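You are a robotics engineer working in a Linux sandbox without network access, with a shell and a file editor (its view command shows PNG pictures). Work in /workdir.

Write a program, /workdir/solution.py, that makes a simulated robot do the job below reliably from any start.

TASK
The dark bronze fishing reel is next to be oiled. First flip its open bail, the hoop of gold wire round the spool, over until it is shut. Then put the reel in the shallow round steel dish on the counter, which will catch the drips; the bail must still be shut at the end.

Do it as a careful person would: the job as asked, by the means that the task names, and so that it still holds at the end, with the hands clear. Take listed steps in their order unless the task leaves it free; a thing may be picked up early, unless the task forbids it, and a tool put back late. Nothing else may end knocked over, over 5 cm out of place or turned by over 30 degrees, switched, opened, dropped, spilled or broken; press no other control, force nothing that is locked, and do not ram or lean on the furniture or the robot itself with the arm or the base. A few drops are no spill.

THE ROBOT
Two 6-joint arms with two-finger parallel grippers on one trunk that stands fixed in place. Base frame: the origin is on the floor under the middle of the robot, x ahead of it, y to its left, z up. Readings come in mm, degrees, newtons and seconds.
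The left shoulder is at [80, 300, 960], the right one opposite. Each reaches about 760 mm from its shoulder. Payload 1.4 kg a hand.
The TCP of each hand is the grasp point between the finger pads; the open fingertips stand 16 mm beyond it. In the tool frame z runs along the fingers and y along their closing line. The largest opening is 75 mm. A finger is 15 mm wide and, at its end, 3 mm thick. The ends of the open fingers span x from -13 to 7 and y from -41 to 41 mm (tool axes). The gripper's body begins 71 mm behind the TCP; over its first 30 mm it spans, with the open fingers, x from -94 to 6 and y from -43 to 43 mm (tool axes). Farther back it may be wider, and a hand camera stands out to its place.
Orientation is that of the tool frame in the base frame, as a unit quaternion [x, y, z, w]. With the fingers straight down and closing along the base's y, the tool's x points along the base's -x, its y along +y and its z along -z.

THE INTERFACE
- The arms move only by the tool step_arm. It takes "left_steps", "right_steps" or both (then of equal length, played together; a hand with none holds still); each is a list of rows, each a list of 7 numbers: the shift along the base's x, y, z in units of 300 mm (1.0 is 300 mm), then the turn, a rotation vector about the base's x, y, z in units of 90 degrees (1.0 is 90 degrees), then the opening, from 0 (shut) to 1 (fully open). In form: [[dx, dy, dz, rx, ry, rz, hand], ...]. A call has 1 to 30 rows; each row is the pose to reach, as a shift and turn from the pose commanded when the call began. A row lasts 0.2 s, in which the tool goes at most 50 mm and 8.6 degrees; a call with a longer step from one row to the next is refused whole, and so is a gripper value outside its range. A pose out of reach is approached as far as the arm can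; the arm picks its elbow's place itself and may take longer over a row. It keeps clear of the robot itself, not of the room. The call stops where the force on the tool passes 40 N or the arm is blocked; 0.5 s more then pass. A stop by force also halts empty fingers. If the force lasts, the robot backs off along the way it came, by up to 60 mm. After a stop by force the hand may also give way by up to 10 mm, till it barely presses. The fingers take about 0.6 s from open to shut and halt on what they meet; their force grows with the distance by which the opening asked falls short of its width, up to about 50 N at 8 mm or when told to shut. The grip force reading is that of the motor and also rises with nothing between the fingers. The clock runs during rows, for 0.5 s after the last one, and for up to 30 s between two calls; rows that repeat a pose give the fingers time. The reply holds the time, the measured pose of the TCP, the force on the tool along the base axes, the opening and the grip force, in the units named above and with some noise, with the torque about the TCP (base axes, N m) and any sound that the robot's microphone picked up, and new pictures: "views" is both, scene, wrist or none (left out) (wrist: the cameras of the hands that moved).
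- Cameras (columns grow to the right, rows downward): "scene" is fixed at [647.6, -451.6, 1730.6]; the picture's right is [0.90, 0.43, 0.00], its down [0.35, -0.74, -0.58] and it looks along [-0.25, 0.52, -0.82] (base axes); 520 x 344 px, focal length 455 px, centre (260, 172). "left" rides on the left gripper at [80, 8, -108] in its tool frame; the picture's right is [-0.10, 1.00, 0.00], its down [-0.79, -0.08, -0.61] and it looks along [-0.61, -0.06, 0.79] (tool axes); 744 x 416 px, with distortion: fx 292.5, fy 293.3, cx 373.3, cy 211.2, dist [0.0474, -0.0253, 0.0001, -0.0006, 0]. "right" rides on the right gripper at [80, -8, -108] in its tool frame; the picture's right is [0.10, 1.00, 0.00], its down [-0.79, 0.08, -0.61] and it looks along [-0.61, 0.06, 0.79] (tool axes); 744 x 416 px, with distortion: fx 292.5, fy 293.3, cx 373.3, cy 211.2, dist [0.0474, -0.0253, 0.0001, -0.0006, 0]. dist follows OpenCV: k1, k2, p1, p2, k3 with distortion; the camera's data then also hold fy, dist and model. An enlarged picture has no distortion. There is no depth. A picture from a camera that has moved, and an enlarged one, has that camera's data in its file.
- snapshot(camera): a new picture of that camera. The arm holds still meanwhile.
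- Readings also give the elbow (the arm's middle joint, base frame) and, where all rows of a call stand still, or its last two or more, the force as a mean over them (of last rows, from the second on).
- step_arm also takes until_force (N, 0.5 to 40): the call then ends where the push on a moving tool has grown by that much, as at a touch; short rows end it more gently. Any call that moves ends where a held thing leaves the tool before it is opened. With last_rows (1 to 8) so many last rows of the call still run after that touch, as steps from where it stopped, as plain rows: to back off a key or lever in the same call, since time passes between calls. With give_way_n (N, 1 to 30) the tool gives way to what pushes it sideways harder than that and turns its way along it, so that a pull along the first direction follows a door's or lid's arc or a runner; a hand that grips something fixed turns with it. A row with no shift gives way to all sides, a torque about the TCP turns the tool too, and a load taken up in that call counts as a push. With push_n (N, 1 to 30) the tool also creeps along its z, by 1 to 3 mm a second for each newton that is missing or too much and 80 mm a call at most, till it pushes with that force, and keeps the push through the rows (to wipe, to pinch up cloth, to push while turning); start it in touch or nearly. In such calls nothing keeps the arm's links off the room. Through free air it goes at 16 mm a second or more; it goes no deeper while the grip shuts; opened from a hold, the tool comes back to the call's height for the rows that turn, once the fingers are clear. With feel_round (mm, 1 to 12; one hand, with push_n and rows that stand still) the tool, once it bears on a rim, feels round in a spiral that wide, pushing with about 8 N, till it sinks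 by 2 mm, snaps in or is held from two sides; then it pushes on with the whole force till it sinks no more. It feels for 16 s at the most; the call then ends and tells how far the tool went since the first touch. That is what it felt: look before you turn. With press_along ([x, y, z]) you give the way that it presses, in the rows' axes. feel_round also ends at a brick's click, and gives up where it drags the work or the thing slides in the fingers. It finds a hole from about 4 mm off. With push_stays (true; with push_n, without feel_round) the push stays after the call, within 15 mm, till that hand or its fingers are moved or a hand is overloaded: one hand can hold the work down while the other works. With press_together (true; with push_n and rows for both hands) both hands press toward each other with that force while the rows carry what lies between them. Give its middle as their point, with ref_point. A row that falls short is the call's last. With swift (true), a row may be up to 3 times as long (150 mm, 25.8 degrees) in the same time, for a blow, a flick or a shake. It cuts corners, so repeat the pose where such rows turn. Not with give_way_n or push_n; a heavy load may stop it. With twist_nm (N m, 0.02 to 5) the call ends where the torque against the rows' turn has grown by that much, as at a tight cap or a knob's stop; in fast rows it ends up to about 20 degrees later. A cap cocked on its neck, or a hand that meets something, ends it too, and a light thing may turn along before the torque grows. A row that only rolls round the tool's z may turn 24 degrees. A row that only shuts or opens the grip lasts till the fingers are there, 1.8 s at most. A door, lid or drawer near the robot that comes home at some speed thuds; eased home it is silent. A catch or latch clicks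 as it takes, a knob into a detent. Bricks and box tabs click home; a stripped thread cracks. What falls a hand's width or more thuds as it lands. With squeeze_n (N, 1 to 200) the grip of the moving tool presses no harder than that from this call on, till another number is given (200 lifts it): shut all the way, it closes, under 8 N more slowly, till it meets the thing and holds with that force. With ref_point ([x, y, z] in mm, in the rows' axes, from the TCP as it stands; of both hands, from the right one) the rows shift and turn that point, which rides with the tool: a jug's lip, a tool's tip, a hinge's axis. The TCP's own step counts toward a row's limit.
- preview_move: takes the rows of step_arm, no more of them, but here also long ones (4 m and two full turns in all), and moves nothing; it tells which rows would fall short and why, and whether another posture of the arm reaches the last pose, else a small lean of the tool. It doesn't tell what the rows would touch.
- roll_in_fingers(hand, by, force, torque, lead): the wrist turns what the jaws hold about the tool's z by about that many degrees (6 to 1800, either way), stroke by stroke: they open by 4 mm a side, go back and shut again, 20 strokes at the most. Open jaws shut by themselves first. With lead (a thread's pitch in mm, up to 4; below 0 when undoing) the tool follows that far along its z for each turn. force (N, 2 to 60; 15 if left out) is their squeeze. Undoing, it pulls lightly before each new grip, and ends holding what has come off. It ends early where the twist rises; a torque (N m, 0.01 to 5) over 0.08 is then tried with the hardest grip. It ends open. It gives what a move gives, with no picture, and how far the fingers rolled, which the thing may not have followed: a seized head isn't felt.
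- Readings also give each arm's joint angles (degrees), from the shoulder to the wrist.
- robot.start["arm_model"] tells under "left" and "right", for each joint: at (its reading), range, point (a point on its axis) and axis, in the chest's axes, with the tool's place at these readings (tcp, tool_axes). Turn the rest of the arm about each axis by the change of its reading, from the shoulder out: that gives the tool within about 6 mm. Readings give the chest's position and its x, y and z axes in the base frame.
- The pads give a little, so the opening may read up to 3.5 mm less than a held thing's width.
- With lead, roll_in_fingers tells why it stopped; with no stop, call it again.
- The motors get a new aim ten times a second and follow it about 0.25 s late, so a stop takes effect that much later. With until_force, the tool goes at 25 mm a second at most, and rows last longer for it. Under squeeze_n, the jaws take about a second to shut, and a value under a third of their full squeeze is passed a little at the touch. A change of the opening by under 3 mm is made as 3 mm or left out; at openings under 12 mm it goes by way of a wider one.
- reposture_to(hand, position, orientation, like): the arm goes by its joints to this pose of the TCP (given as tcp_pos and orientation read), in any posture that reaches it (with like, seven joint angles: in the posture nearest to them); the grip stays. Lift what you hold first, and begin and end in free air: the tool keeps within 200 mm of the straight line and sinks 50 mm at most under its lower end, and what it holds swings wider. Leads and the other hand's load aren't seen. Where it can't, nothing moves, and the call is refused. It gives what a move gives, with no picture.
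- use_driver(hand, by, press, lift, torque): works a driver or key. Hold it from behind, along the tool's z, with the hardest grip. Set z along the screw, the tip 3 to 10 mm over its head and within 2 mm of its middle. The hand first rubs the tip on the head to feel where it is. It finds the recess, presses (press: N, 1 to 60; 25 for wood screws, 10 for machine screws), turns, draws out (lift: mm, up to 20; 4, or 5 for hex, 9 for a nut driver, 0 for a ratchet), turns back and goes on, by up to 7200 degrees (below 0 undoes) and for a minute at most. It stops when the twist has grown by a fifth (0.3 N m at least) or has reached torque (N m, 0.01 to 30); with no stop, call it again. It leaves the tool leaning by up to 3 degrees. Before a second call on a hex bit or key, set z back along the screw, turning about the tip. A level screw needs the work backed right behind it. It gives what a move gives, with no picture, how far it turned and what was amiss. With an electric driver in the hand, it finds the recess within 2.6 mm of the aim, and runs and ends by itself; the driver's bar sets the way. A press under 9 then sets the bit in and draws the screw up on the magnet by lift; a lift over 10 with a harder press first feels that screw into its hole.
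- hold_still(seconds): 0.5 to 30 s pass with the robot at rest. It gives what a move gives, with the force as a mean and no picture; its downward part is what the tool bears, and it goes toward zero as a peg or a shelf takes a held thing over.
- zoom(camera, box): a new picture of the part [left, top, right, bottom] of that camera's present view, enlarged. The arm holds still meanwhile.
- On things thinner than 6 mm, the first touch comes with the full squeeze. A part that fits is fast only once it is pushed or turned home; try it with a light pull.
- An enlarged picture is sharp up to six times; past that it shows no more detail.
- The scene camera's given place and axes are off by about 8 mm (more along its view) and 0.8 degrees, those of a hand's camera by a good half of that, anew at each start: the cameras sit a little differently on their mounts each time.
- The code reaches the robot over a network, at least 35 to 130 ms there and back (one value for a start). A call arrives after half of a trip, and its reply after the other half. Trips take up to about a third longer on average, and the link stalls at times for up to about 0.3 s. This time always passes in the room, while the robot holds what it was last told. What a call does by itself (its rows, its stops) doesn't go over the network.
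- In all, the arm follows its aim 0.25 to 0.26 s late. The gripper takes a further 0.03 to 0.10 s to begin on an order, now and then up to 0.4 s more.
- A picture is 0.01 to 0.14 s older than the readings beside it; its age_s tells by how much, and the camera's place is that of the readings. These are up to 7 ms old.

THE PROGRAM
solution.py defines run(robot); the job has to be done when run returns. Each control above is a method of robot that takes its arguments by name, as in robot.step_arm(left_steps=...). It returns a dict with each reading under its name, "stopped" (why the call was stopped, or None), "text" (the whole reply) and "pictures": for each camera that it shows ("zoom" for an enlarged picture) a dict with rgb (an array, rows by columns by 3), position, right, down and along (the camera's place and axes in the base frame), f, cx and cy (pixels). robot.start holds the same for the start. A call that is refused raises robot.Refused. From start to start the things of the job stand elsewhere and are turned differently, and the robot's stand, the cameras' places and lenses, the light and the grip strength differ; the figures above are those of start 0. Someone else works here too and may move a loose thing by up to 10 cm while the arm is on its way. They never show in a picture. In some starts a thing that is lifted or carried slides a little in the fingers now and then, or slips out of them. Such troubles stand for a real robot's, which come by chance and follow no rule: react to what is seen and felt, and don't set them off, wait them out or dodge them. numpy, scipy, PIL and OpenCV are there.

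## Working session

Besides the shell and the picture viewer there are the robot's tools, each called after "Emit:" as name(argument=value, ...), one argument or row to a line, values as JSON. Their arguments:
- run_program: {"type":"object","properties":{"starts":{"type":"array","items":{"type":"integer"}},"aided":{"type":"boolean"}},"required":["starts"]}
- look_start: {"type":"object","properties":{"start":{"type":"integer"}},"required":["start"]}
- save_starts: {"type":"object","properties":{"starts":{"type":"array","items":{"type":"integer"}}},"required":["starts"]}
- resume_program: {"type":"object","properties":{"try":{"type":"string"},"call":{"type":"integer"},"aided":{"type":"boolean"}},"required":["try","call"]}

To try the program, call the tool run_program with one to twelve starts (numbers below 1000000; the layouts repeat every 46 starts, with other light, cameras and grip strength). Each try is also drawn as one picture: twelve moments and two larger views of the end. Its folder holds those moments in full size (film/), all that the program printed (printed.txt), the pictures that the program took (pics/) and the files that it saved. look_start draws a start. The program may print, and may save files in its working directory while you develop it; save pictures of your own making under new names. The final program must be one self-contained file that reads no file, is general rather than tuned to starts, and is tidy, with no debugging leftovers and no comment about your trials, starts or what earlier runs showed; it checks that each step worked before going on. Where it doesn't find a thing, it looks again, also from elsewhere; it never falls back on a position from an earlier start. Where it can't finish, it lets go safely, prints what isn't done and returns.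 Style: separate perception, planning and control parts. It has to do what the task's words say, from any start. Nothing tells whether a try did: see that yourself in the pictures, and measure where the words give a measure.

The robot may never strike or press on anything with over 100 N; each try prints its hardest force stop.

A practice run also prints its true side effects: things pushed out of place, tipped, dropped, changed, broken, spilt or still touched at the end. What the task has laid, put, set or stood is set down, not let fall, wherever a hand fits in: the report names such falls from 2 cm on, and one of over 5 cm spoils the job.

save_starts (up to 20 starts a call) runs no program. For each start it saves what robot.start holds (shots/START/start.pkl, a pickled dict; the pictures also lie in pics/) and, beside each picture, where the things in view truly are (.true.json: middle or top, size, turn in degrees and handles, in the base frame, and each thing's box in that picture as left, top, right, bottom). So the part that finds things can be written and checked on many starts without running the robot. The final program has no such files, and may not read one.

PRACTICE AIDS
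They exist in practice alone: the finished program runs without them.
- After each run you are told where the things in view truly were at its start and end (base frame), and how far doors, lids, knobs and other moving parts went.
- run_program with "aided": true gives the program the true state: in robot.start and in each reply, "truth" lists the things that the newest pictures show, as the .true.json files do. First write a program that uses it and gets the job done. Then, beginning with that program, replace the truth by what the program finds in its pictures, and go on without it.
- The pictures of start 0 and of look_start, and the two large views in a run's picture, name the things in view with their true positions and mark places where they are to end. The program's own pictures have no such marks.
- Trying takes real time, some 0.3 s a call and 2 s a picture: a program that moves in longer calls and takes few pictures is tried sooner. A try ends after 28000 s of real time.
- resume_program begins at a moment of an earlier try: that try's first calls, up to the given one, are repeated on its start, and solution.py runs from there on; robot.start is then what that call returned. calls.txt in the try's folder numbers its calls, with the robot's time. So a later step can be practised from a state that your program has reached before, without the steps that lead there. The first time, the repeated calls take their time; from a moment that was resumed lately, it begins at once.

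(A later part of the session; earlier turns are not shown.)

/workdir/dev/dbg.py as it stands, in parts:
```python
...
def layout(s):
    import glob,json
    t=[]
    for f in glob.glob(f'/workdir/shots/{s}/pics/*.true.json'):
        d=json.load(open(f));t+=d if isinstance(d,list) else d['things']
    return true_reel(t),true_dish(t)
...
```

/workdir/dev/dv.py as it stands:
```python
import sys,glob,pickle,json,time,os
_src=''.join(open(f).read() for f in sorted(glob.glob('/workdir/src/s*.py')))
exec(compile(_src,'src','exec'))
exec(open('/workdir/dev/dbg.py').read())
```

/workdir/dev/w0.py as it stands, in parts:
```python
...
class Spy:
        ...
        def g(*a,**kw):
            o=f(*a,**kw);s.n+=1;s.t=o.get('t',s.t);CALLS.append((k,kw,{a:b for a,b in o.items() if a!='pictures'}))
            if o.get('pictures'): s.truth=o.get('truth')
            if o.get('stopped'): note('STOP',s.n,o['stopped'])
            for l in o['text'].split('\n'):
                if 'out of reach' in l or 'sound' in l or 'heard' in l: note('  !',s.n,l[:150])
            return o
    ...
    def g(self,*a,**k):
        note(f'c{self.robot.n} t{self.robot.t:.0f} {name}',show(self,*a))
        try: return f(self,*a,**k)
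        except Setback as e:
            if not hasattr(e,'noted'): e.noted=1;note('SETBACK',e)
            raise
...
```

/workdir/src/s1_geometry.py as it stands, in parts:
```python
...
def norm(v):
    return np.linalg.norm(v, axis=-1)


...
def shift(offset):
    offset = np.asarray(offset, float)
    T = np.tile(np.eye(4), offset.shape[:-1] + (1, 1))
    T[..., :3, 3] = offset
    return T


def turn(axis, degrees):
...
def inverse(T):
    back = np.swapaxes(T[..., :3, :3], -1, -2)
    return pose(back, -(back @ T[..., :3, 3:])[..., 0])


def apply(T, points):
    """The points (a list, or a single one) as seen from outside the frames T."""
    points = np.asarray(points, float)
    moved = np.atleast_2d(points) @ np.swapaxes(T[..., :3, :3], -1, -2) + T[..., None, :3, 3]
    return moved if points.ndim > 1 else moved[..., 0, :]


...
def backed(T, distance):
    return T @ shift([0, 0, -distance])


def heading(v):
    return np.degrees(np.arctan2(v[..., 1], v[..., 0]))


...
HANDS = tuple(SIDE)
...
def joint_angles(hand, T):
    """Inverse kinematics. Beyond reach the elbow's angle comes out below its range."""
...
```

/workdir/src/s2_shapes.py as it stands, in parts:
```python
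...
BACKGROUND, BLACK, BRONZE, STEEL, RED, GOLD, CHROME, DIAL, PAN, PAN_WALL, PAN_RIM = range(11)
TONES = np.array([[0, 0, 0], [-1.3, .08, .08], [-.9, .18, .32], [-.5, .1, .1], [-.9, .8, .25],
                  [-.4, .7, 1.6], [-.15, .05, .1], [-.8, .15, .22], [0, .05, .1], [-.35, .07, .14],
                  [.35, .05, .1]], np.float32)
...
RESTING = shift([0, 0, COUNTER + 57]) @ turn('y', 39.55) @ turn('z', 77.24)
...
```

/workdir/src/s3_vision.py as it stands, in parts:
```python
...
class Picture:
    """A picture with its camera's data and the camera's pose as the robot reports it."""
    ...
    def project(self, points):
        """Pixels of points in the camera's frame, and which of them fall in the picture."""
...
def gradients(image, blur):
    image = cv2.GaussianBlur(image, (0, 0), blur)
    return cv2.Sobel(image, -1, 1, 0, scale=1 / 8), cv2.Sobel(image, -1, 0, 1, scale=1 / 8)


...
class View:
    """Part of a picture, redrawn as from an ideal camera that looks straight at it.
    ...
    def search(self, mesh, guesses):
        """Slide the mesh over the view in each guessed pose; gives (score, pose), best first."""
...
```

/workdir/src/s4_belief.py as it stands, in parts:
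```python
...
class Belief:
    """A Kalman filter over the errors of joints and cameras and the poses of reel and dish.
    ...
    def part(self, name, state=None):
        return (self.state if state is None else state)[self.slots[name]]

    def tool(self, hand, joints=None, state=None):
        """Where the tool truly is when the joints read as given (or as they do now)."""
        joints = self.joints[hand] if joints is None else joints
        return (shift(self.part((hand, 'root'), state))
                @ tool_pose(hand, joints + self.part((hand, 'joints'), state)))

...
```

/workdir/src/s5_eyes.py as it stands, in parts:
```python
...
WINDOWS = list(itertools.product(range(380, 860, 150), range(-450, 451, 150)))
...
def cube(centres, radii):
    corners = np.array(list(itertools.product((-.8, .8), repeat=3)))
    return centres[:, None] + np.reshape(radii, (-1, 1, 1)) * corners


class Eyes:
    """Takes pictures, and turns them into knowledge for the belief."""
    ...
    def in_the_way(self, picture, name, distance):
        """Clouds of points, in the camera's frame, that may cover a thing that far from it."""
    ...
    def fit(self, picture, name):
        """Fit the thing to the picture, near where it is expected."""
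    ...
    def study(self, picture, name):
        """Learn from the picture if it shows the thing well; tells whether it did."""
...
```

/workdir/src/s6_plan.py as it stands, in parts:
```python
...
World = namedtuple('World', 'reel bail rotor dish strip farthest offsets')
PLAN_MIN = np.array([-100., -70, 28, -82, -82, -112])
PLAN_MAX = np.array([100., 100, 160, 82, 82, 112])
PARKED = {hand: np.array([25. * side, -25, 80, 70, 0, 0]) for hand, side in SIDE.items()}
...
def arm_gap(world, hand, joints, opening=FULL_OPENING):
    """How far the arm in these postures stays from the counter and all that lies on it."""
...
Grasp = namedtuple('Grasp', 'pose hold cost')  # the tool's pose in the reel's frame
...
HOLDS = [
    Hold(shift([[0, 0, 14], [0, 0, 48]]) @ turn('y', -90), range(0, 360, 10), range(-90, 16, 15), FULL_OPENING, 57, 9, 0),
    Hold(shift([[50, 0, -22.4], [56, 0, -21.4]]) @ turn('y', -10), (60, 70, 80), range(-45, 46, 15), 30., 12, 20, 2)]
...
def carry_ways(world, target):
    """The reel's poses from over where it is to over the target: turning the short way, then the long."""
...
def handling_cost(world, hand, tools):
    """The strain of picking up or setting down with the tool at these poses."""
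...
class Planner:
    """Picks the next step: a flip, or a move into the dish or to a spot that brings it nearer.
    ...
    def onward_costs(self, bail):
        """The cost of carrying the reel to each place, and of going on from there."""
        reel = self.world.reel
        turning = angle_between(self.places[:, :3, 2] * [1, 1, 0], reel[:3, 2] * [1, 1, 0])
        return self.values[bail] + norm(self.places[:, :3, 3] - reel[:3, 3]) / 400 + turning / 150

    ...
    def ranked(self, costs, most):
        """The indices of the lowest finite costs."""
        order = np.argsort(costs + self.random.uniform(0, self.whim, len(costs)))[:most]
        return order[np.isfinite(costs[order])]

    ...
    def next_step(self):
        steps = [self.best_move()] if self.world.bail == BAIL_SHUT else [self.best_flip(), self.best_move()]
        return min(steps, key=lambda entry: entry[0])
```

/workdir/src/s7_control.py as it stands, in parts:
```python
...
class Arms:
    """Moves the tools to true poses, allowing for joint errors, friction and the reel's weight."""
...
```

```bash
cd /workdir; cat runs/021_start62/notes.txt | cut -c1-200
```

```text
c0 t0 survey 
c6 t12 find scene reel
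   #0 c8 scene reel 0.64 846 ok bail 118 0 d [ 0.4 -0.3 -3.9 -7.9 -0.5  0. ] 
c8 t12 find scene dish
   #1 c10 scene dish 0.61 695 ok  d [ 0.1 -0.   0.  -1.   1.7  0.1] err [7.2 5.2 0.1]
c11 t12 choose_step 
c11 t12 inspect left reel
   #2 c14 left left 0.79 267 ok  d  
   #3 c15 left reel 0.66 1052 ok bail 118 0 d [ 0.1  0.2  0.4  4.4 -5.8  0.1] err [ 0.5 -0.2 -0.7  8.9 -2.5 -0.1] 118.0 -2.8
c15 t59 pick_up Tl(132,15)
   #4 c20 left reel 0.68 894 ok bail 118 0 d [ 0.1 -0.1 -0.1 -0.9  0.6 -0.1] err [ 0.7 -0.3 -0.7  8.  -1.9 -0.1] 118.0 -2.8
c27 t82 deliver 
   #5 c29 left reel 0.67 700 ok bail 118 0 d [ 2.6  3.8 -0.3  1.  -2.2 -1.4] err [ 0.4 -1.1 -0.7  6.2 -3.1  3.3] 118.0 -3.5
c29 t83 put_down 
SETBACK no place was found to which the reel can be carried
c31 t89 back_out 
c33 t92 survey 
   #6 c38 scene reel 0.64 840 ok bail 118 0 d [-3.2 -5.3  2.5  0.4  4.  -4.4] 
   #7 c39 scene dish 0.62 690 ok  d [ 0.  -0.  -0.  -0.7 -0.4  0. ] err [ 9.7 -0.4  0.1]
c39 t104 choose_step 
c39 t104 inspect right reel
   #8 c43 right right 0.84 260 ok  d  
   #9 c44 right reel 0.68 985 ok bail 118 0 d [ 0.3  0.3 -0.2 -5.7 -0.9 -0.9] err [ 0.8 -0.1 -0.7  3.6 -4.6  1.4] 118.0 -1.7
c44 t116 pick_up Tr(179,17)
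   #10 c48 right reel 0.62 784 ok  d [-0.1  0.1 -0.3 -0.4 -0.2 -0.1] err [ 0.6 -0.  -1.   3.1 -4.7  1.4] 118.0 -1.7
c58 t136 deliver 
   #11 c60 right reel 0.58 717 ok  d [-0.   0.6 -0.3  0.9 -4.3 -0.3] err [ 0.1 -0.3 -1.8  3.7 -9.9  4.3] 118.0 -2.0
   #12 c64 right reel 0.57 692 ok  d [-0.2  0.6  0.8 -0.   0.1  0.4] err [ 1.  -2.  -0.9  3.9 -6.2 13.2] 118.0 -2.4
c65 t151 set_down [501.2  50.  957. ]
c72 t158 back_out 
c74 t161 survey 
   #14 c79 scene reel 0.68 1056 ok bail 118 -3 d [-0.2 -0.5 -0.2  2.   1.3 -0.2] 
   #15 c80 scene dish 0.62 690 ok  d [ 0.  -0.  -0.  -0.2 -0.1  0. ] err [ 3.8 -2.4  0.1]
c80 t174 choose_step 
c80 t174 inspect left reel
   #16 c84 left left 0.86 230 ok  d  
   #17 c85 left reel 0.59 1089 ok bail 118 -3 d [-0.  -0.2  0.2 -1.1  0.6 -0.3] err [-0.1 -0.7 -0.6  3.  -3.3 -0.5] 118.0 -3.4
c85 t203 flip Fl(52,8)
   #18 c88 left reel 0.69 856 ok bail 118 -3 d [ 0.1 -0.2 -0.4  0.8  0.2 -0.9] err [-0.  -0.9 -1.   3.7 -3.1 -1.4] 118.0 -3.4
c92 t218 back_out 
c94 t222 survey 
   #19 c98 scene reel 0.65 1046 ok bail 0 -3 d [ 0.1  0.3  0.1  0.3 -0.7  0.3] 
   #20 c99 scene dish 0.62 688 ok  d [ 0.  -0.  -0.  -0.2 -0.   0. ] err [ 4.8 -2.6  0.1]
c99 t228 choose_step 
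c99 t228 inspect left dish
   #21 c103 left dish 0.52 637 ok  d [-0.1 -0.  -0.  -2.1 -1.6  0.1] err [ 2.7 -4.2  0.2]
c103 t240 inspect left reel
   #22 c106 left reel 0.65 1056 ok bail 0 -3 d [0.2 0.2 0.3 0.1 1.  0.5] err [ 0.  -0.3 -0.8  2.9 -2.3 -0.5] -0.0 -3.1
c106 t246 pick_up Ll(55,31)
   #23 c109 left reel 0.70 937 ok bail 0 -3 d [ 0.  -0.1 -0.2 -1.  -0.6  0.2] err [ 0.1 -0.4 -1.   1.9 -2.9 -0.3] -0.0 -3.1
c117 t259 deliver 
   #24 c119 left reel 0.68 873 ok bail 0 -3 d [ 0.   0.1 -0.4  0.2 -0.7  0.4] err [-0.  -0.1 -1.3  2.1 -4.2  1.4] -0.0 -3.5
   #25 c122 left dish 0.51 121 ok  d [ 0.  -0.  -0.   0.9 -0.5  0. ] err [ 3.1 -4.3  0.2]
   #26 c124 left reel 0.65 872 ok bail 0 -3 d [-0.   0.1 -0.  -0.2 -0.3 -0.5] err [-0.2 -0.6 -1.1  0.9 -4.5  5. ] -0.0 -3.5
c125 t273 set_down [ 570.9 -172.   961. ]
c132 t281 back_out 
c134 t285 survey 
   #27 c137 scene reel 0.65 1127 ok bail 0 -3 d [-0.7 -0.6 -1.   0.6 -2.6  0.5] err [-0.5 -0.7 -1.2  0.5 -3.5  0.5] -0.0 -3.3
   #28 c138 scene dish 0.63 423 ok  d [ 0.   0.  -0.   1.1 -0.4 -0. ] err [ 3.4 -3.2  0.2]
```

View /workdir/runs/021_start53/fits0.png

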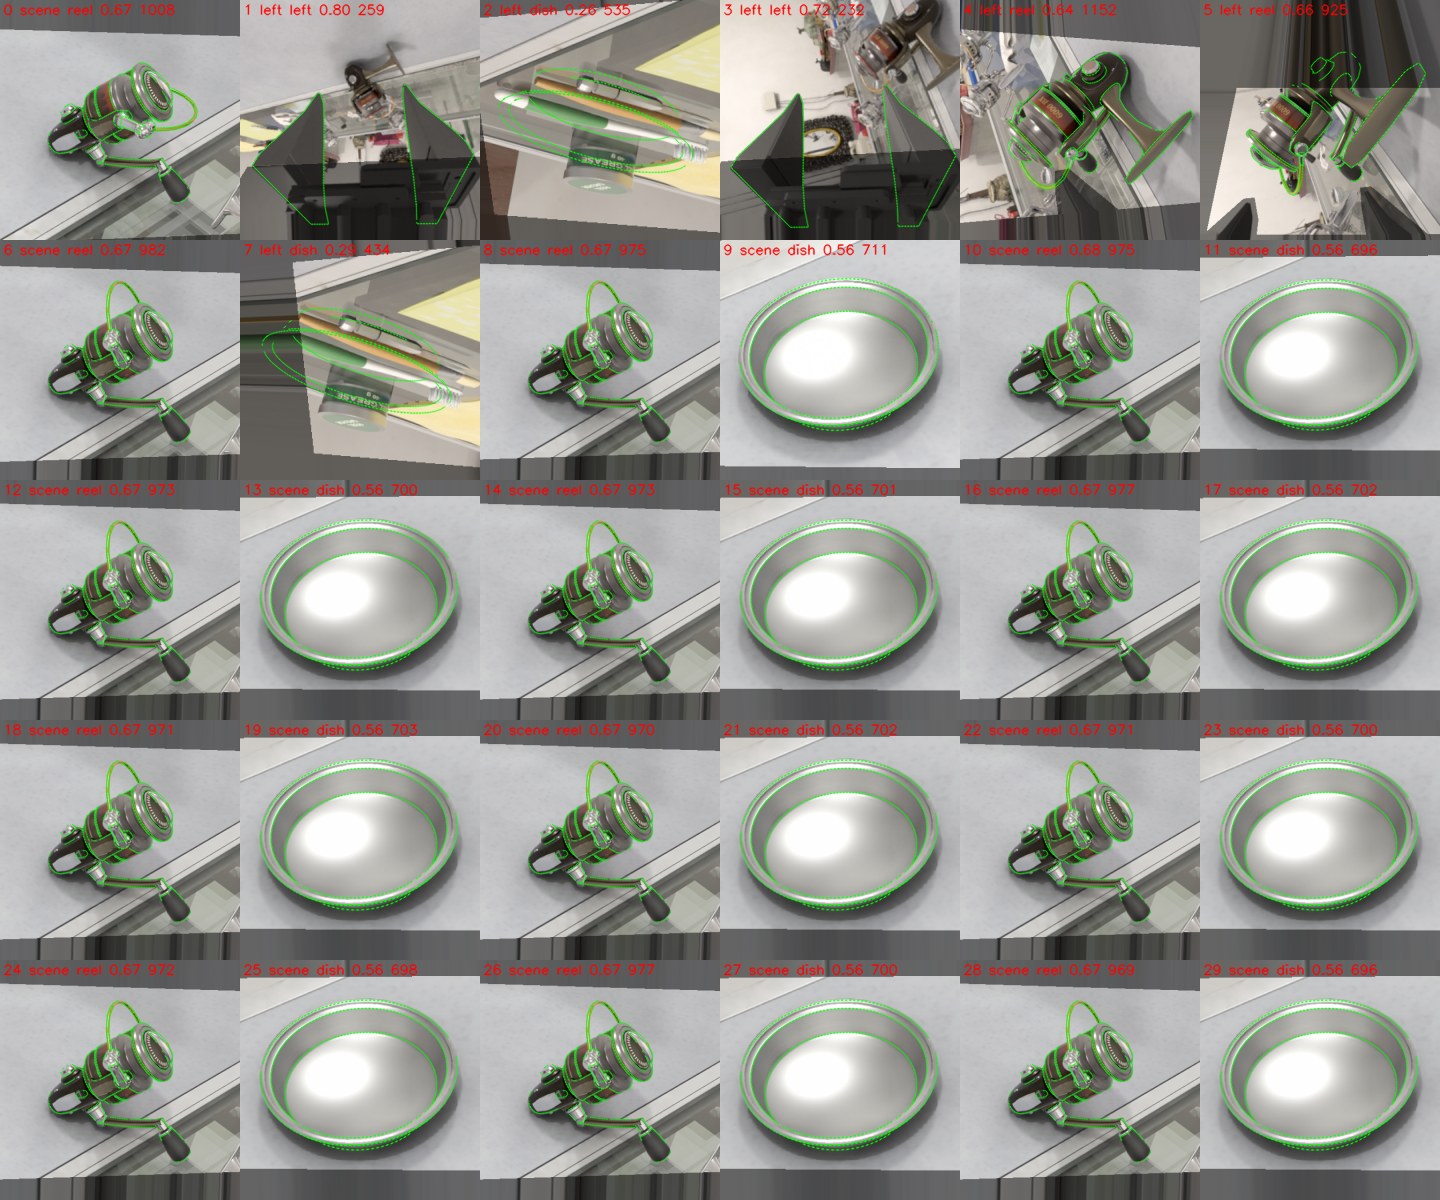

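```bash
cd /workdir; ls runs/021_start53/pics | head -30; head -20 runs/021_start53/calls.txt | cut -c1-200
```

```text
000_left.json
000_left.png
000_right.json
000_right.png
000_scene.json
000_scene.png
009_scene.json
009_scene.png
010_zoom.json
010_zoom.png
012_scene.json
012_scene.png
016_left.json
016_left.png
017_left.json
017_left.png
018_zoom.json
018_zoom.png
022_scene.json
022_scene.png
026_left.json
026_left.png
027_zoom.json
027_zoom.png
031_zoom.json
031_zoom.png
048_zoom.json
048_zoom.png
049_scene.json
049_scene.png
1 0.8 s step_arm
2 5.7 s step_arm
3 6.8 s hold_still
4 7.6 s step_arm
5 11.5 s step_arm
6 12.6 s hold_still
7 12.7 s snapshot
8 24.3 s zoom
9 25.8 s snapshot
10 31.0 s step_arm
11 32.1 s hold_still
12 32.2 s snapshot
13 33.5 s snapshot
14 34.1 s zoom
15 38.6 s step_arm
16 39.7 s hold_still
17 39.8 s snapshot
18 69.0 s step_arm
19 70.1 s hold_still
20 70.2 s snapshot
```

```bash
cd /workdir; python3 -c "
import cv2,numpy as np
a=[cv2.imread(f'runs/021_start53/pics/{n}.png') for n in ('012_scene','049_scene')]
cv2.imwrite('viz/a.png',cv2.resize(np.hstack(a),None,fx=1.4,fy=1.4))"; ls dev/t1[0-4].py; tail -n 30 dev/t14.py dev/t13.py | cut -c1-220
```

```text
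dev/t10.py
dev/t11.py
dev/t12.py
dev/t13.py
dev/t14.py
==> dev/t14.py <==
exec(open('/workdir/dev/t13.py').read().split("if __name__")[0])
t=time.time();S,c=strokes_for(0,RESTING);print(len(S),time.time()-t)
D=np.array([_dir(s[0]) for s in S])
for a in range(-90,120,10):
    k=np.flatnonzero((D[:,0]>=a)&(D[:,0]<a+10))
    if len(k): i=k[c[k].argmin()];print(a,len(k),D[i],round(c[i],2),apply(inverse(bail_frame(52)),apply(S[i][4],[-2,0,8]))[0].round(),[(float(r[1]),r[2]) for r in ratios(S[i],0)])

==> dev/t13.py <==
exec(open('/workdir/dev/dv.py').read())
m=finger_mesh(0);q=m.corners[m.faces];u=np.linspace(0,1,14)[:,None,None,None];v=np.linspace(0,1,14)[:,None,None]
P=((q[:,0]*(1-u)+q[:,1]*u)*(1-v)+(q[:,3]*(1-u)+q[:,2]*u)*v).reshape(-1,3);P=P[P[:,2]>-42];FT=cKDTree(thinned(P,.7))
Wp=wire_points();Wp=np.concatenate([Wp,(Wp[1:]+Wp[:-1])/2])
def ratios(stroke,rotor):
    out=[]
    for k in (1,2,3):
        T=inverse(stroke[k])
        g=lambda b,r:FT.query(apply(T@turn('z',-r)@bail_frame(b),Wp))
        b=20
        while g(b+1,rotor)[0].min()>3 and b<130: b+=1
        db=g(b-2,rotor)[0].min()-g(b+1,rotor)[0].min();dr=g(b,rotor+1.5)[0].min()-g(b,rotor-1.5)[0].min()
        out.append((b,round(-dr/db,2),round(Wp[g(b,rotor)[0].argmin(),0])))
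    return out
def _dir(T): d=-(RESTING@T)[:3,2];return (int(heading(d)),int(np.degrees(np.arcsin(d[2]))))
if __name__=='__main__':
  for rotor,want in ((4,(-58,17)),(84,(-177,41)),(148,(-78,23)),(0,(-33,20)),(0,(-1,11)),(0,(64,15)),(0,(26,13)),(0,(-23,1)),(0,(-13,15))):
    S,c=all_strokes(rotor)
    for s,cc in zip(S,c):
        if _dir(s[0])==want: print(rotor,want,round(cc,2),'touch',apply(inverse(turn('z',-rotor)@bail_frame(52)),apply(s[4],[-2,0,8])),ratios(s,rotor))
```

View /workdir/viz/a.png

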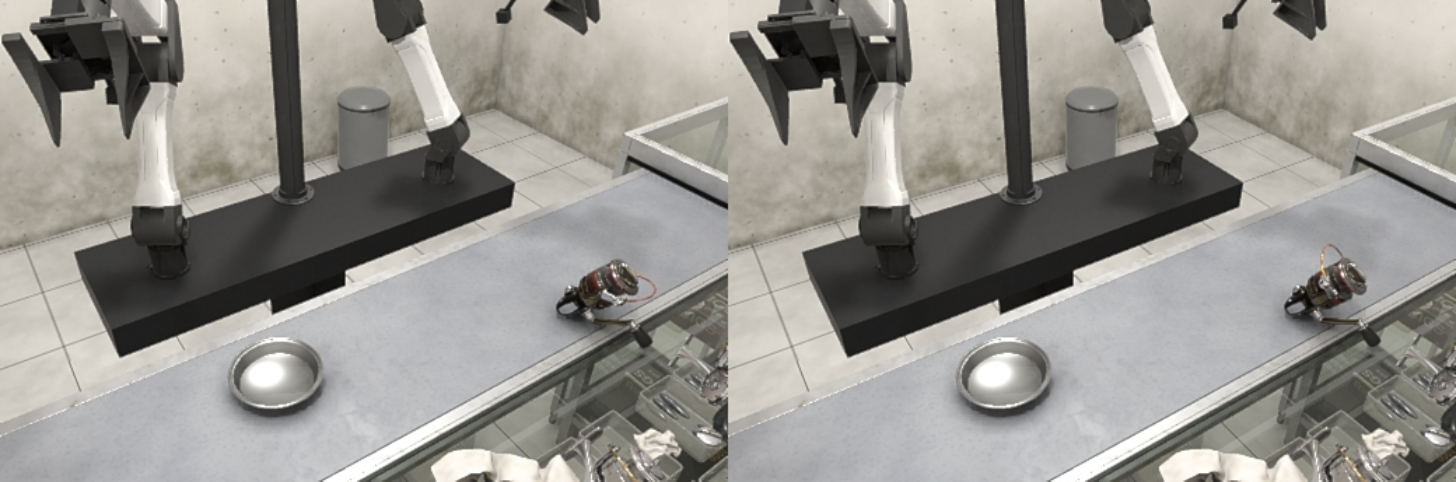

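```bash
cd /workdir; ls runs | tr '\n' ' '; echo; cat runs/*/notes.txt | grep -E '#[0-9]+ c[0-9]+ (scene|left|right) dish' | awk '{print $3,$5,$6,$7}' | sort -k2,2n | head -40 | tr '\n' ';'; echo; cat runs/*/notes.txt | grep -E '#[0-9]+ c[0-9]+ (scene|left|right) reel' | awk '{print $3,$5,$6,$7}' | sort -k2,2n | head -40 | tr '\n' ';'; ls shots/0 shots/0/pics; cat runs/021_start53/pics/012_scene.json
```

```text
002_start1 005_start1 005_start10 005_start2 005_start3 006_start41 007_start41 008_start52 009_start11 009_start2 010_start41 011_start11 011_start12 012_start28 012_start30 013_start28 014_start28 015_start28 016_start28 017_start28 018_start28 018_start5 019_start30 020_start0 020_start20 020_start44 020_start5 021_start47 021_start48 021_start49 021_start50 021_start53 021_start55 021_start56 021_start58 021_start59 021_start61 021_start62 021_start64 
scene 0.00 0 FAIL;scene 0.00 0 FAIL;scene 0.00 0 FAIL;right 0.03 688 FAIL;right 0.04 73 FAIL;right 0.06 490 FAIL;right 0.18 471 FAIL;right 0.20 143 FAIL;right 0.24 517 FAIL;left 0.26 535 ok;right 0.26 151 ok;left 0.29 434 ok;right 0.33 152 ok;right 0.34 129 ok;left 0.35 109 ok;right 0.36 141 ok;right 0.38 264 ok;left 0.44 155 ok;scene 0.45 711 ok;left 0.47 633 ok;scene 0.47 709 ok;scene 0.48 445 ok;left 0.49 149 ok;scene 0.49 411 ok;left 0.51 121 ok;left 0.51 134 ok;scene 0.51 395 ok;scene 0.51 689 ok;left 0.52 607 ok;left 0.52 637 ok;right 0.52 548 ok;right 0.52 684 ok;left 0.53 638 ok;scene 0.53 327 ok;scene 0.53 442 ok;left 0.54 129 ok;left 0.54 164 ok;left 0.54 648 ok;left 0.54 649 ok;left 0.54 696 ok;
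right 0.27 961 FAIL;right 0.29 983 FAIL;left 0.30 1023 ok;left 0.35 999 ok;left 0.47 835 ok;left 0.48 822 ok;left 0.52 803 ok;left 0.53 803 ok;right 0.54 653 ok;right 0.56 671 ok;right 0.56 737 ok;right 0.57 1066 ok;right 0.57 1106 ok;right 0.57 692 ok;right 0.57 947 ok;scene 0.57 1039 ok;scene 0.57 1044 ok;scene 0.57 1291 ok;left 0.58 690 ok;left 0.58 694 ok;left 0.58 892 ok;right 0.58 717 ok;right 0.58 813 ok;right 0.58 885 ok;left 0.59 1089 ok;right 0.59 894 ok;scene 0.59 1089 ok;scene 0.59 944 ok;left 0.60 1059 ok;left 0.60 1062 ok;left 0.60 691 ok;left 0.60 700 ok;right 0.60 1091 ok;right 0.60 1095 ok;right 0.60 1140 ok;right 0.60 963 ok;scene 0.60 1145 ok;scene 0.60 971 ok;left 0.61 925 ok;left 0.61 931 ok;shots/0:
pics
start.pkl

shots/0/pics:
000_left.json
000_left.png
000_left.true.json
000_right.json
000_right.png
000_right.true.json
000_scene.json
000_scene.png
000_scene.true.json
{"position": [1000.8, -518.4, 1571.4], "right": [0.5504, 0.8349, 0.0], "down": [0.4821, -0.3178, -0.8164], "along": [-0.6817, 0.4493, -0.5774], "f": 465.9, "cx": 260.0, "cy": 172.0, "age_s": 0.048}
```

```bash
cd /workdir; cat > dev/d1.py <<'E'
exec(open('/workdir/dev/dv.py').read())
class R:
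    def __init__(s,start): s.start=start
def load(png):
    d=json.load(open(png[:-4]+'.json'));d['rgb']=cv2.imread(png)[:,:,::-1].copy();return d
def scores(eyes,picture,name,attitude):
    self=eyes
    mesh, camera = self.belief.mesh(name), self.belief.camera(picture)
    poses = turn('z', np.arange(0, 360, 15 if name == 'reel' else 360)) @ attitude
    height, found = attitude[2, 3], []
    for x, y in WINDOWS:
        near = apply(inverse(camera), cube(np.array([[x, y, height]]), 70)[0])
        if picture.project(near)[1].any():
            middle = near.mean(0)
            view = View(picture, middle, mesh.radius + 82, 2.4, self.in_the_way(picture, name, norm(middle)))
            score, X = view.search(mesh, inverse(camera) @ shift([x, y, 0]) @ poses)[0]
            ray, place = (camera @ X)[:3, 3] - camera[:3, 3], camera @ X
            spot = camera[:3, 3] + ray * (height - camera[2, 3]) / ray[2]
            if abs(spot[:2] - [x, y]).max() < 130: found.append((score,spot))
    return sorted(found,key=lambda e:-e[0])
if __name__=='__main__':
  for run in sorted(glob.glob('/workdir/runs/02*')):
    s=int(run.split('start')[1]);Q,D=layout(s%46)
    png=sorted(glob.glob(run+'/pics/*_scene.png'))[1]
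    b=Belief();b.joints=dict(PARKED);b.openings=dict.fromkeys(HANDS,75)
    d=load(png);e=Eyes(R({'pictures':{'scene':d}}),b);p=Picture('scene',d)
    out=[]
    for name,att,tr in (('dish',shift([0,0,900]),D),('reel',RESTING,Q[:3,3])):
        f=scores(e,p,name,att);g=[a for a,c in f if norm(c[:2]-tr[:2])<45];h=[a for a,c in f if norm(c[:2]-tr[:2])>=45]
        out.append('%s true %.1f false %s'%(name,max(g,default=0),np.array(h[:3])))
    print(s,*out,flush=True)
E
python3 dev/d1.py
```

```text
0 dish true 23.3 false [8.7 8.3 8. ] reel true 24.9 false [7.5 7.2 6.9]
20 dish true 15.2 false [7.4 7.3 7. ] reel true 38.3 false [8.2 8.  7.8]
44 dish true 20.3 false [8.7 8.2 6.9] reel true 18.6 false [8.4]
5 dish true 17.0 false [6.  5.6 5.6] reel true 17.5 false [8.1 7.1 5. ]
47 dish true 13.3 false [6.6 6.4 5.3] reel true 21.7 false [7.7 6.4 5.4]
48 dish true 18.1 false [7.4 6.5 5.8] reel true 26.8 false [7.1 7.1 6.9]
49 dish true 10.2 false [7.9 6.8 3.5] reel true 23.5 false [5.6]
50 dish true 15.4 false [6.3 6.2 6. ] reel true 19.6 false [7.8 7.7 7.5]
53 dish true 9.1 false [7.6 6.  6. ] reel true 24.5 false [8.4 8.4 8.2]
55 dish true 15.8 false [9.4 8.1 7.9] reel true 26.8 false [8.2 7.5 7.3]
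56 dish true 20.3 false [6.7 6.3 5.8] reel true 26.9 false [10.1  6.7  6.7]
58 dish true 18.1 false [8.5 7.7 7.4] reel true 23.5 false [9.  7.8 7.7]
59 dish true 19.3 false [4.9 4.8 4.5] reel true 23.0 false [6.9 6.8 6.2]
61 dish true 24.2 false [7.7 6.9 6.8] reel true 19.1 false [8.  7.7]
62 dish true 12.9 false [7.9 6.7 6. ] reel true 17.8 false [9.  8.  7.1]
64 dish true 18.0 false [7.6 7.  6.7] reel true 23.5 false [8.4 8.2 7.5]
```

```bash
cd /workdir; cat > dev/d2.py <<'E'
exec(open('/workdir/dev/d1.py').read().split("if __name__")[0])
cases=[]
for run in sorted(glob.glob('/workdir/runs/02*')):
    s=int(run.split('start')[1]);Q,D=layout(s%46)
    png=sorted(glob.glob(run+'/pics/*_scene.png'))[1]
    b=Belief();b.joints=dict(PARKED);b.openings=dict.fromkeys(HANDS,75)
    d=load(png);cases.append((s,Eyes(R({'pictures':{'scene':d}}),b),Picture('scene',d),D))
for s in range(46):
    st=pickle.load(open(f'/workdir/shots/{s}/start.pkl','rb'));b=Belief();a=Arms(R(st),b);Q,D=layout(s)
    if D is not None: cases.append((s,Eyes(R(st),b),Picture('scene',st['pictures']['scene']),D))
def ec(w,u=1,blur=.8):
    def edge_channels(tones, faint):
        gx, gy = gradients(tones, blur)
        gain = 1 / np.sqrt((gx * gx + gy * gy).sum(2, keepdims=True) + faint ** 2)
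        gx, gy = gx * gain, gy * gain
        return np.dstack([w*gx, w*gy, u*.7 * (gx * gx - gy * gy).sum(2), u*1.4 * (gx * gy).sum(2)])
    return edge_channels
T0=TONES.copy()
for label,w,tones in [('base',1,None),('w.5',.5,None),('w0',0,None),('rim0',1,{PAN_RIM:-.1,PAN_WALL:-.5,PAN:.1}),('rim0 w.5',.5,{PAN_RIM:-.1,PAN_WALL:-.5,PAN:.1}),('rim-.3',1,{PAN_RIM:-.4,PAN_WALL:-.4,PAN:0})]:
    edge_channels=ec(w);TONES[:]=T0
    for k,v in (tones or {}).items(): TONES[k,0]=v
    r=[]
    for s,e,p,D in cases:
        f=scores(e,p,'dish',shift([0,0,900]));g=[a for a,c in f if norm(c[:2]-D[:2])<45];h=[a for a,c in f if norm(c[:2]-D[:2])>=45]
        r.append((max(g,default=0)/max(h,default=1),max(g,default=0),s))
    r.sort();print(label,len(r),' '.join('%d:%.2f(%.0f)'%(s,a,g) for a,g,s in r[:12]),'median %.2f'%r[len(r)//2][0],flush=True)
E
python3 dev/d2.py
```

```text
base 62 53:1.20(9) 49:1.29(10) 26:1.31(10) 2:1.50(11) 62:1.62(13) 18:1.64(17) 16:1.65(15) 55:1.68(16) 34:1.70(18) 36:1.74(15) 6:1.75(17) 22:1.77(17) median 2.32
w.5 62 49:1.13(8) 16:1.53(11) 18:1.57(12) 2:1.65(9) 22:1.65(12) 26:1.67(9) 36:1.68(12) 41:1.69(12) 4:1.71(11) 20:1.71(11) 20:1.73(11) 55:1.73(12) median 2.27
w0 62 20:1.17(9) 20:1.22(10) 48:1.33(10) 49:1.34(10) 4:1.36(10) 58:1.38(12) 34:1.44(10) 18:1.46(10) 32:1.48(10) 6:1.51(9) 11:1.53(10) 0:1.53(13) median 1.82
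rim0 62 11:1.49(16) 62:1.50(15) 13:1.55(15) 40:1.60(14) 34:1.61(17) 4:1.75(19) 24:1.75(20) 21:1.76(19) 2:1.77(18) 1:1.78(19) 23:1.78(16) 19:1.80(21) median 2.03
rim0 w.5 62 34:1.43(11) 13:1.52(11) 11:1.57(11) 62:1.60(11) 28:1.62(13) 48:1.73(12) 32:1.76(12) 23:1.76(12) 44:1.77(14) 0:1.78(17) 44:1.79(14) 9:1.80(13) median 2.00
rim-.3 62 6:1.42(11) 13:1.44(15) 0:1.49(20) 0:1.49(20) 40:1.54(14) 20:1.61(18) 11:1.61(16) 32:1.63(15) 62:1.64(15) 20:1.65(19) 28:1.68(19) 4:1.68(18) median 2.03
```

```bash
cd /workdir; cat > dev/d3.py <<'E'
exec(open('/workdir/dev/d1.py').read().split("if __name__")[0])
cases=[]
for run in sorted(glob.glob('/workdir/runs/02*')+glob.glob('/workdir/runs/019*')):
    s=int(run.split('start')[1]);n=0
    for cam,data,name,bd,truth in pickle.load(open(run+'/log.pkl','rb')):
        if name!='dish': continue
        n+=1
        if s==53 and n>3: continue
        b=Belief();vars(b).update(bd);e=Eyes(R({'pictures':{'scene':data}}),b);cases.append((s,e,Picture(cam,data)))
T0=TONES.copy();res=[]
for tones in [None,{PAN_RIM:-.1,PAN_WALL:-.5,PAN:.1},{PAN_RIM:.1,PAN_WALL:-.45,PAN:.05}]:
    TONES[:]=T0
    for k,v in (tones or {}).items(): TONES[k,0]=v
    r=[]
    for s,e,p in cases:
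        try: f,v=e.fit(p,'dish');r.append((f.quality,f.seen,*(e.belief.camera(p)@f.pose)[:3,3]))
        except Exception as x: r.append((0,0,0,0,0))
    res.append(np.array(r))
np.set_printoptions(precision=2)
o=np.argsort(res[0][:,0])
for i in o[:26]: print(cases[i][0],cases[i][2].camera,int(res[0][i,1]),np.array([r[i,0] for r in res]),np.array([norm(r[i,2:]-res[0][i,2:]) for r in res[1:]]))
for r in res: print(np.percentile(r[:,0],[5,10,25,50,75]),np.percentile(norm(r[:,2:]-res[0][:,2:]),[50,90]))
E
python3 dev/d3.py
```

```text
Traceback (most recent call last):
  File "/workdir/dev/d3.py", line 5, in <module>
    for cam,data,name,bd,truth in pickle.load(open(run+'/log.pkl','rb')):
                                              ~~~~^^^^^^^^^^^^^^^^^^^^^
FileNotFoundError: [Errno 2] No such file or directory: '/workdir/runs/019_start30/log.pkl'
```

```bash
cd /workdir; sed -i "s#+glob.glob('/workdir/runs/019\*')##" dev/d3.py; python3 dev/d3.py
```

```text
44 scene 0 [0. 0. 0.] [0. 0.]
44 scene 0 [0. 0. 0.] [0. 0.]
44 scene 0 [0. 0. 0.] [0. 0.]
44 right 490 [0.06 0.18 0.1 ] [63.83 48.16]
44 right 143 [0.2  0.1  0.17] [1.67 0.38]
53 left 534 [0.26 0.28 0.25] [21.59  6.87]
0 right 150 [0.26 0.17 0.23] [0.91 0.27]
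53 left 433 [0.29 0.29 0.29] [0.96 0.95]
48 right 152 [0.33 0.29 0.32] [0.17 0.03]
61 right 128 [0.34 0.16 0.23] [1.87 1.04]
20 left 109 [0.35 0.2  0.27] [0.51 0.2 ]
49 right 140 [0.36 0.23 0.31] [0.38 0.13]
55 left 154 [0.44 0.4  0.43] [0.06 0.01]
56 left 632 [0.47 0.43 0.47] [0.81 0.14]
56 scene 445 [0.48 0.33 0.42] [0.78 0.39]
5 left 148 [0.49 0.46 0.48] [0.14 0.06]
48 scene 411 [0.49 0.39 0.46] [0.2  0.08]
62 left 121 [0.51 0.46 0.49] [0.14 0.06]
56 scene 394 [0.51 0.24 0.44] [6.09 0.25]
58 left 134 [0.51 0.52 0.52] [0.08 0.02]
20 left 607 [0.52 0.45 0.5 ] [0.13 0.13]
0 right 683 [0.52 0.46 0.5 ] [0.14 0.12]
62 left 636 [0.52 0.41 0.47] [1.29 0.35]
50 left 637 [0.53 0.46 0.51] [0.62 0.24]
47 scene 441 [0.53 0.41 0.48] [0.39 0.21]
49 right 636 [0.54 0.47 0.52] [0.12 0.07]
[0.23 0.34 0.52 0.56 0.61] [0. 0.]
[0.16 0.24 0.41 0.49 0.5 ] [0.53 3.04]
[0.2  0.29 0.49 0.53 0.57] [0.18 0.81]
```

```bash
cd /workdir; cat runs/020_start44/notes.txt | cut -c1-170
```

```text
c0 t0 survey 
c6 t12 find scene reel
   #0 c8 scene reel 0.61 1054 ok bail 118 0 d [  0.1  -0.3   7.8  -5.6 -14.6   0. ] 
c8 t12 find scene dish
   #1 c10 scene dish 0.69 640 ok  d [ 0.   0.   0.  -0.4 -2.8  0.1] err [  7.6 -15.9   0.1]
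c11 t12 choose_step 
c11 t12 inspect left reel
   #2 c14 left left 0.64 249 ok  d  
   #3 c15 left reel 0.67 950 ok bail 118 0 d [ 0.2  0.3  0.2 -2.   6.   0. ] err [  0.1  -0.   -0.5   7.8 -10.9  -0. ] 118.0 -2.8
c15 t51 pick_up Tl(179,17)
   #4 c19 left reel 0.61 931 ok  d [ 0.5  0.2 -0.7 -0.5  4.6 -0.1] err [ 0.7  0.2 -1.2  7.3 -6.2 -0.2] 118.0 -2.8
c27 t70 deliver 
   #5 c29 left reel 0.52 803 ok  d [ 0.4  0.8 -0.3 -0.7 -1.2  0.8] err [ 1.1  0.4 -1.6  6.5 -7.8  2.9] 118.0 -3.1
   #6 c33 left reel 0.53 803 ok  d [ 0.4 -0.8  0.3  0.9 -0.8 -0. ] err [ 1.4 -0.7 -1.4  9.7 -4.3  1.4] 118.0 -3.5
c34 t84 set_down [419.6 100.  957. ]
c39 t89 back_out 
c41 t92 survey 
   #7 c45 scene reel 0.59 944 ok bail 118 0 d [ 0.2 -0.1  1.  -0.3  0.5  0.2] err [ 0.3 -0.4 -0.8  8.3 -3.5  0.2] 118.0 -3.5
   #8 c46 scene dish 0.66 639 ok  d [ 0.   0.  -0.   0.1 -0.2  0. ] err [ 4.9 -6.8  0.1]
c46 t99 choose_step 
c46 t99 inspect right reel
   #9 c49 right right 0.87 237 ok  d  
   #10 c50 right reel 0.62 1003 ok bail 118 0 d [ 0.1 -0.1  0.  -2.4 -3.2  0. ] err [ 0.3 -0.4 -1.   5.9 -6.8  0.2] 118.0 -3.5
c50 t109 flip Fr(-50,1)
   #11 c53 right right 0.79 252 ok  d  
   #12 c54 right reel 0.67 976 ok bail 118 0 d [ 0.1 -0.1 -0.2  0.8  1.2 -0.1] err [ 0.5 -0.5 -1.1  6.6 -5.6  0.1] 118.0 -3.5
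c58 t124 back_out 
c60 t127 survey 
   #13 c64 scene reel 0.61 988 ok bail 0 0 d [-0.5  0.2  0.4 -0.3 -0.2  0.1] err [-0.  -0.5 -0.5  6.3 -5.8  0.2] -0.0 -3.3
   #14 c65 scene dish 0.66 638 ok  d [ 0. -0.  0. -0. -0.  0.] err [ 3.4 -8.6  0.1]
c65 t135 choose_step 
c65 t135 inspect right dish
   #15 c68 right dish 0.56 640 ok  d [ 0.  -0.1 -0.  -0.9  0.8 -0. ] err [ 2.5 -7.9  0. ]
c68 t144 inspect right reel
   #16 c71 right reel 0.64 1018 ok bail 0 0 d [ 0.3 -0.1 -0.4 -1.   2.2  0.5] err [ 0.3 -0.3 -1.1  5.5 -3.5  0.7] -0.0 -3.3
c71 t148 pick_up Lr(-64,40)
   #17 c74 right reel 0.64 1025 ok bail 0 0 d [ 0.1 -0.1  0.1 -0.1  0.1 -0.1] err [ 0.4 -0.5 -1.   5.4 -3.4  0.6] -0.0 -3.3
c79 t158 deliver 
   #19 c81 right reel 0.57 947 ok bail 0 0 d [ 0.2 -0.4 -0.  -0.3  0.2 -0.3] err [ 0.6 -1.1 -1.   6.2 -3.2  2.4] -0.0 -3.5
   #20 c84 right dish 0.20 143 FAIL  d [0. 0. 0. 0. 0. 0.] err [-0.2 -7.7 -0.1]
   #21 c85 scene dish 0.00 0 FAIL  d [0. 0. 0. 0. 0. 0.] err [-0.2 -7.7 -0.1]
c85 t168 find right dish
   #22 c86 right dish 0.06 490 FAIL  d [0. 0. 0. 0. 0. 0.] err [-0.2 -7.7 -0.1]
   #23 c88 scene dish 0.00 0 FAIL  d [0. 0. 0. 0. 0. 0.] err [-0.2 -7.7 -0.1]
c88 t168 find scene dish
   #24 c89 scene dish 0.00 0 FAIL  d [0. 0. 0. 0. 0. 0.] err [-0.2 -7.7 -0.1]
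   #25 c93 left left 0.87 244 ok  d  
   #26 c94 left dish 0.59 516 ok  d [-0.1  0.  -0.   0.2 -0.3  0. ] err [-0. -8. -0.]
   #27 c98 right reel 0.60 963 ok bail 0 0 d [ 0.2 -0.3 -0.   0.2  0.3  0. ] err [ 0.6 -1.  -0.9  4.8 -8.7  0.4] -0.0 -3.5
c99 t185 set_down [545.3 -65.1 961. ]
c106 t192 back_out 
c108 t195 survey 
   #28 c111 scene reel 0.57 1039 ok bail 0 0 d [ 0.1  0.2 -1.1 -1.7  0.8 -0.4] 
   #29 c112 scene dish 0.54 384 ok  d [ 0.   0.   0.   1.3  0.1 -0. ] err [ 1.5 -8.1 -0. ]
```

```bash
cd /workdir; cat > dev/d4.py <<'E'
exec(open('/workdir/dev/d1.py').read().split("if __name__")[0])
L=pickle.load(open('/workdir/runs/021_start62/log.pkl','rb'))
def W(b): return World(b.place('reel'),b.bail,b.rotor,b.place('dish'),(337,585),700,{h:b.part((h,'joints')) for h in HANDS})
for k in (3,5):
    cam,data,name,bd,truth=L[k];b=Belief();vars(b).update(bd);e=Eyes(R({'pictures':{'scene':data}}),b);e.study(Picture(cam,data),'reel')
    w=W(b);print(w.reel[:3,3],heading(w.reel[:3,2]),w.dish[:3,3],w.offsets);P=Planner(w,0)
    if k==3:
        c,st=P.next_step();g=st.grasp;print(c,st.hand,st.carry.target[:3,3],heading(st.carry.target[:3,2]))
    else: g=Grasp(inverse(b.place('reel'))@b.tool('left'),HOLDS[1],0)
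    costs=handling_cost(w,'left',P.places@g.pose)+P.onward_costs(w.bail);print('finite',np.isfinite(costs).sum())
    for i in P.ranked(costs,12):
        t=P.places[i];J=joint_angles('left',np.array([backed(t@g.pose,k) for k in (0,25,55)]))
        o=[]
        for way in carry_ways(w,t):
            Jw=joint_angles('left',way@g.pose);rd=Jw-w.offsets['left'];room=np.minimum(rd-PLAN_MIN,PLAN_MAX-rd)
            o.append((room.min().round(1),np.unravel_index(room.argmin(),room.shape),len(way),arm_gap(w._replace(reel=None),'left',Jw,30).min().round(1)))
        print('%.1f'%costs[i],t[:2,3],round(heading(t[:3,2])),arm_gap(w._replace(reel=None),'left',J,30).min().round(1),[(float(a),int(b_[0]),int(b_[1]),c,float(d)) for a,b_,c,d in o])
E
python3 dev/d4.py
```

```text
[624.9  10.5 956.9] -3.969330147878465 [ 569.2 -179.6  900.1] {'left': array([ 0.1,  0.8, -1.4,  0.3,  0.3, -1.2]), 'right': array([-0. ,  1. , -1.3,  1.8, -0. , -0. ])}
16.2030771968617 left [507.   0. 957.] -75.00000000000003
finite 279
7.7 [507.   0.] -75 9.8 [(21.6, 0, 5, 13, 45.1), (-81.5, 24, 3, 50, -15.0)]
7.7 [482.   0.] -75 9.8 [(21.6, 0, 5, 13, 45.1), (-81.6, 24, 3, 50, -14.2)]
7.8 [457.   0.] -75 9.8 [(21.6, 0, 5, 13, 45.1), (-81.6, 24, 3, 50, -13.4)]
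7.8 [482.  50.] -75 9.8 [(21.0, 12, 4, 13, 45.1), (-81.7, 24, 3, 50, -13.1)]
7.8 [432. 100.] -60 9.8 [(21.6, 0, 5, 12, 45.1), (-82.0, 24, 3, 52, -10.8)]
7.8 [457.  50.] -60 9.8 [(21.6, 0, 5, 11, 45.1), (-81.8, 24, 3, 52, -12.8)]
7.9 [432.   0.] -75 9.8 [(21.6, 0, 5, 13, 45.1), (-81.7, 24, 3, 50, -12.5)]
7.9 [457.  50.] -75 9.8 [(21.3, 12, 4, 13, 45.1), (-81.7, 24, 3, 50, -12.2)]
7.9 [407. 100.] -60 9.8 [(21.6, 0, 5, 13, 45.1), (-82.1, 24, 3, 52, -10.0)]
7.9 [432.  50.] -60 9.8 [(21.6, 0, 5, 11, 45.1), (-81.9, 24, 3, 52, -12.0)]
7.9 [507.  50.] -75 9.8 [(20.7, 12, 4, 13, 45.1), (-81.6, 24, 3, 50, -14.0)]
7.9 [457. -50.] -75 9.8 [(21.6, 0, 5, 13, 45.1), (-81.5, 23, 3, 50, -14.5)]
[623.2   9.9 975.3] -6.8246380161911855 [ 567.9 -178.5  900.1] {'left': array([ 0.4,  0.6, -1.3,  0.5,  1.2, -0.9]), 'right': array([-0. ,  1. , -1.3,  1.8, -0. , -0. ])}
finite 207
7.9 [532. -50.] 60 2.7 [(14.8, 11, 4, 12, 38.1), (-87.6, 32, 3, 51, -31.0)]
8.0 [532.   0.] 60 2.7 [(18.1, 11, 4, 12, 38.1), (-87.5, 32, 3, 51, -31.0)]
8.0 [532.  50.] 60 2.7 [(19.8, 0, 5, 12, 38.1), (-87.5, 32, 3, 51, -31.0)]
8.1 [457. -50.] 45 2.7 [(19.8, 0, 5, 10, 38.1), (-89.2, 34, 3, 53, -24.4)]
8.2 [482. -50.] 45 2.7 [(19.8, 0, 5, 10, 38.1), (-89.1, 34, 3, 53, -26.5)]
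8.2 [507.  50.] 60 2.7 [(19.5, 11, 4, 12, 38.1), (-87.6, 32, 3, 51, -28.0)]
8.2 [507. -50.] 60 2.7 [(12.6, 11, 4, 12, 38.1), (-87.6, 32, 3, 51, -28.0)]
8.3 [507.   0.] 60 2.7 [(15.7, 11, 4, 12, 38.1), (-87.6, 32, 3, 51, -28.0)]
8.3 [432. -50.] 45 2.7 [(19.8, 0, 5, 12, 38.1), (-89.3, 34, 3, 53, -23.9)]
8.3 [ 432. -100.] 45 2.7 [(17.9, 12, 4, 13, 38.1), (-89.3, 34, 3, 53, -25.0)]
8.5 [507. -50.] 45 2.7 [(19.8, 0, 5, 10, 38.1), (-89.0, 34, 3, 53, -29.4)]
8.5 [507. 100.] 60 2.7 [(19.8, 0, 5, 12, 38.1), (-87.6, 31, 3, 51, -28.0)]
```

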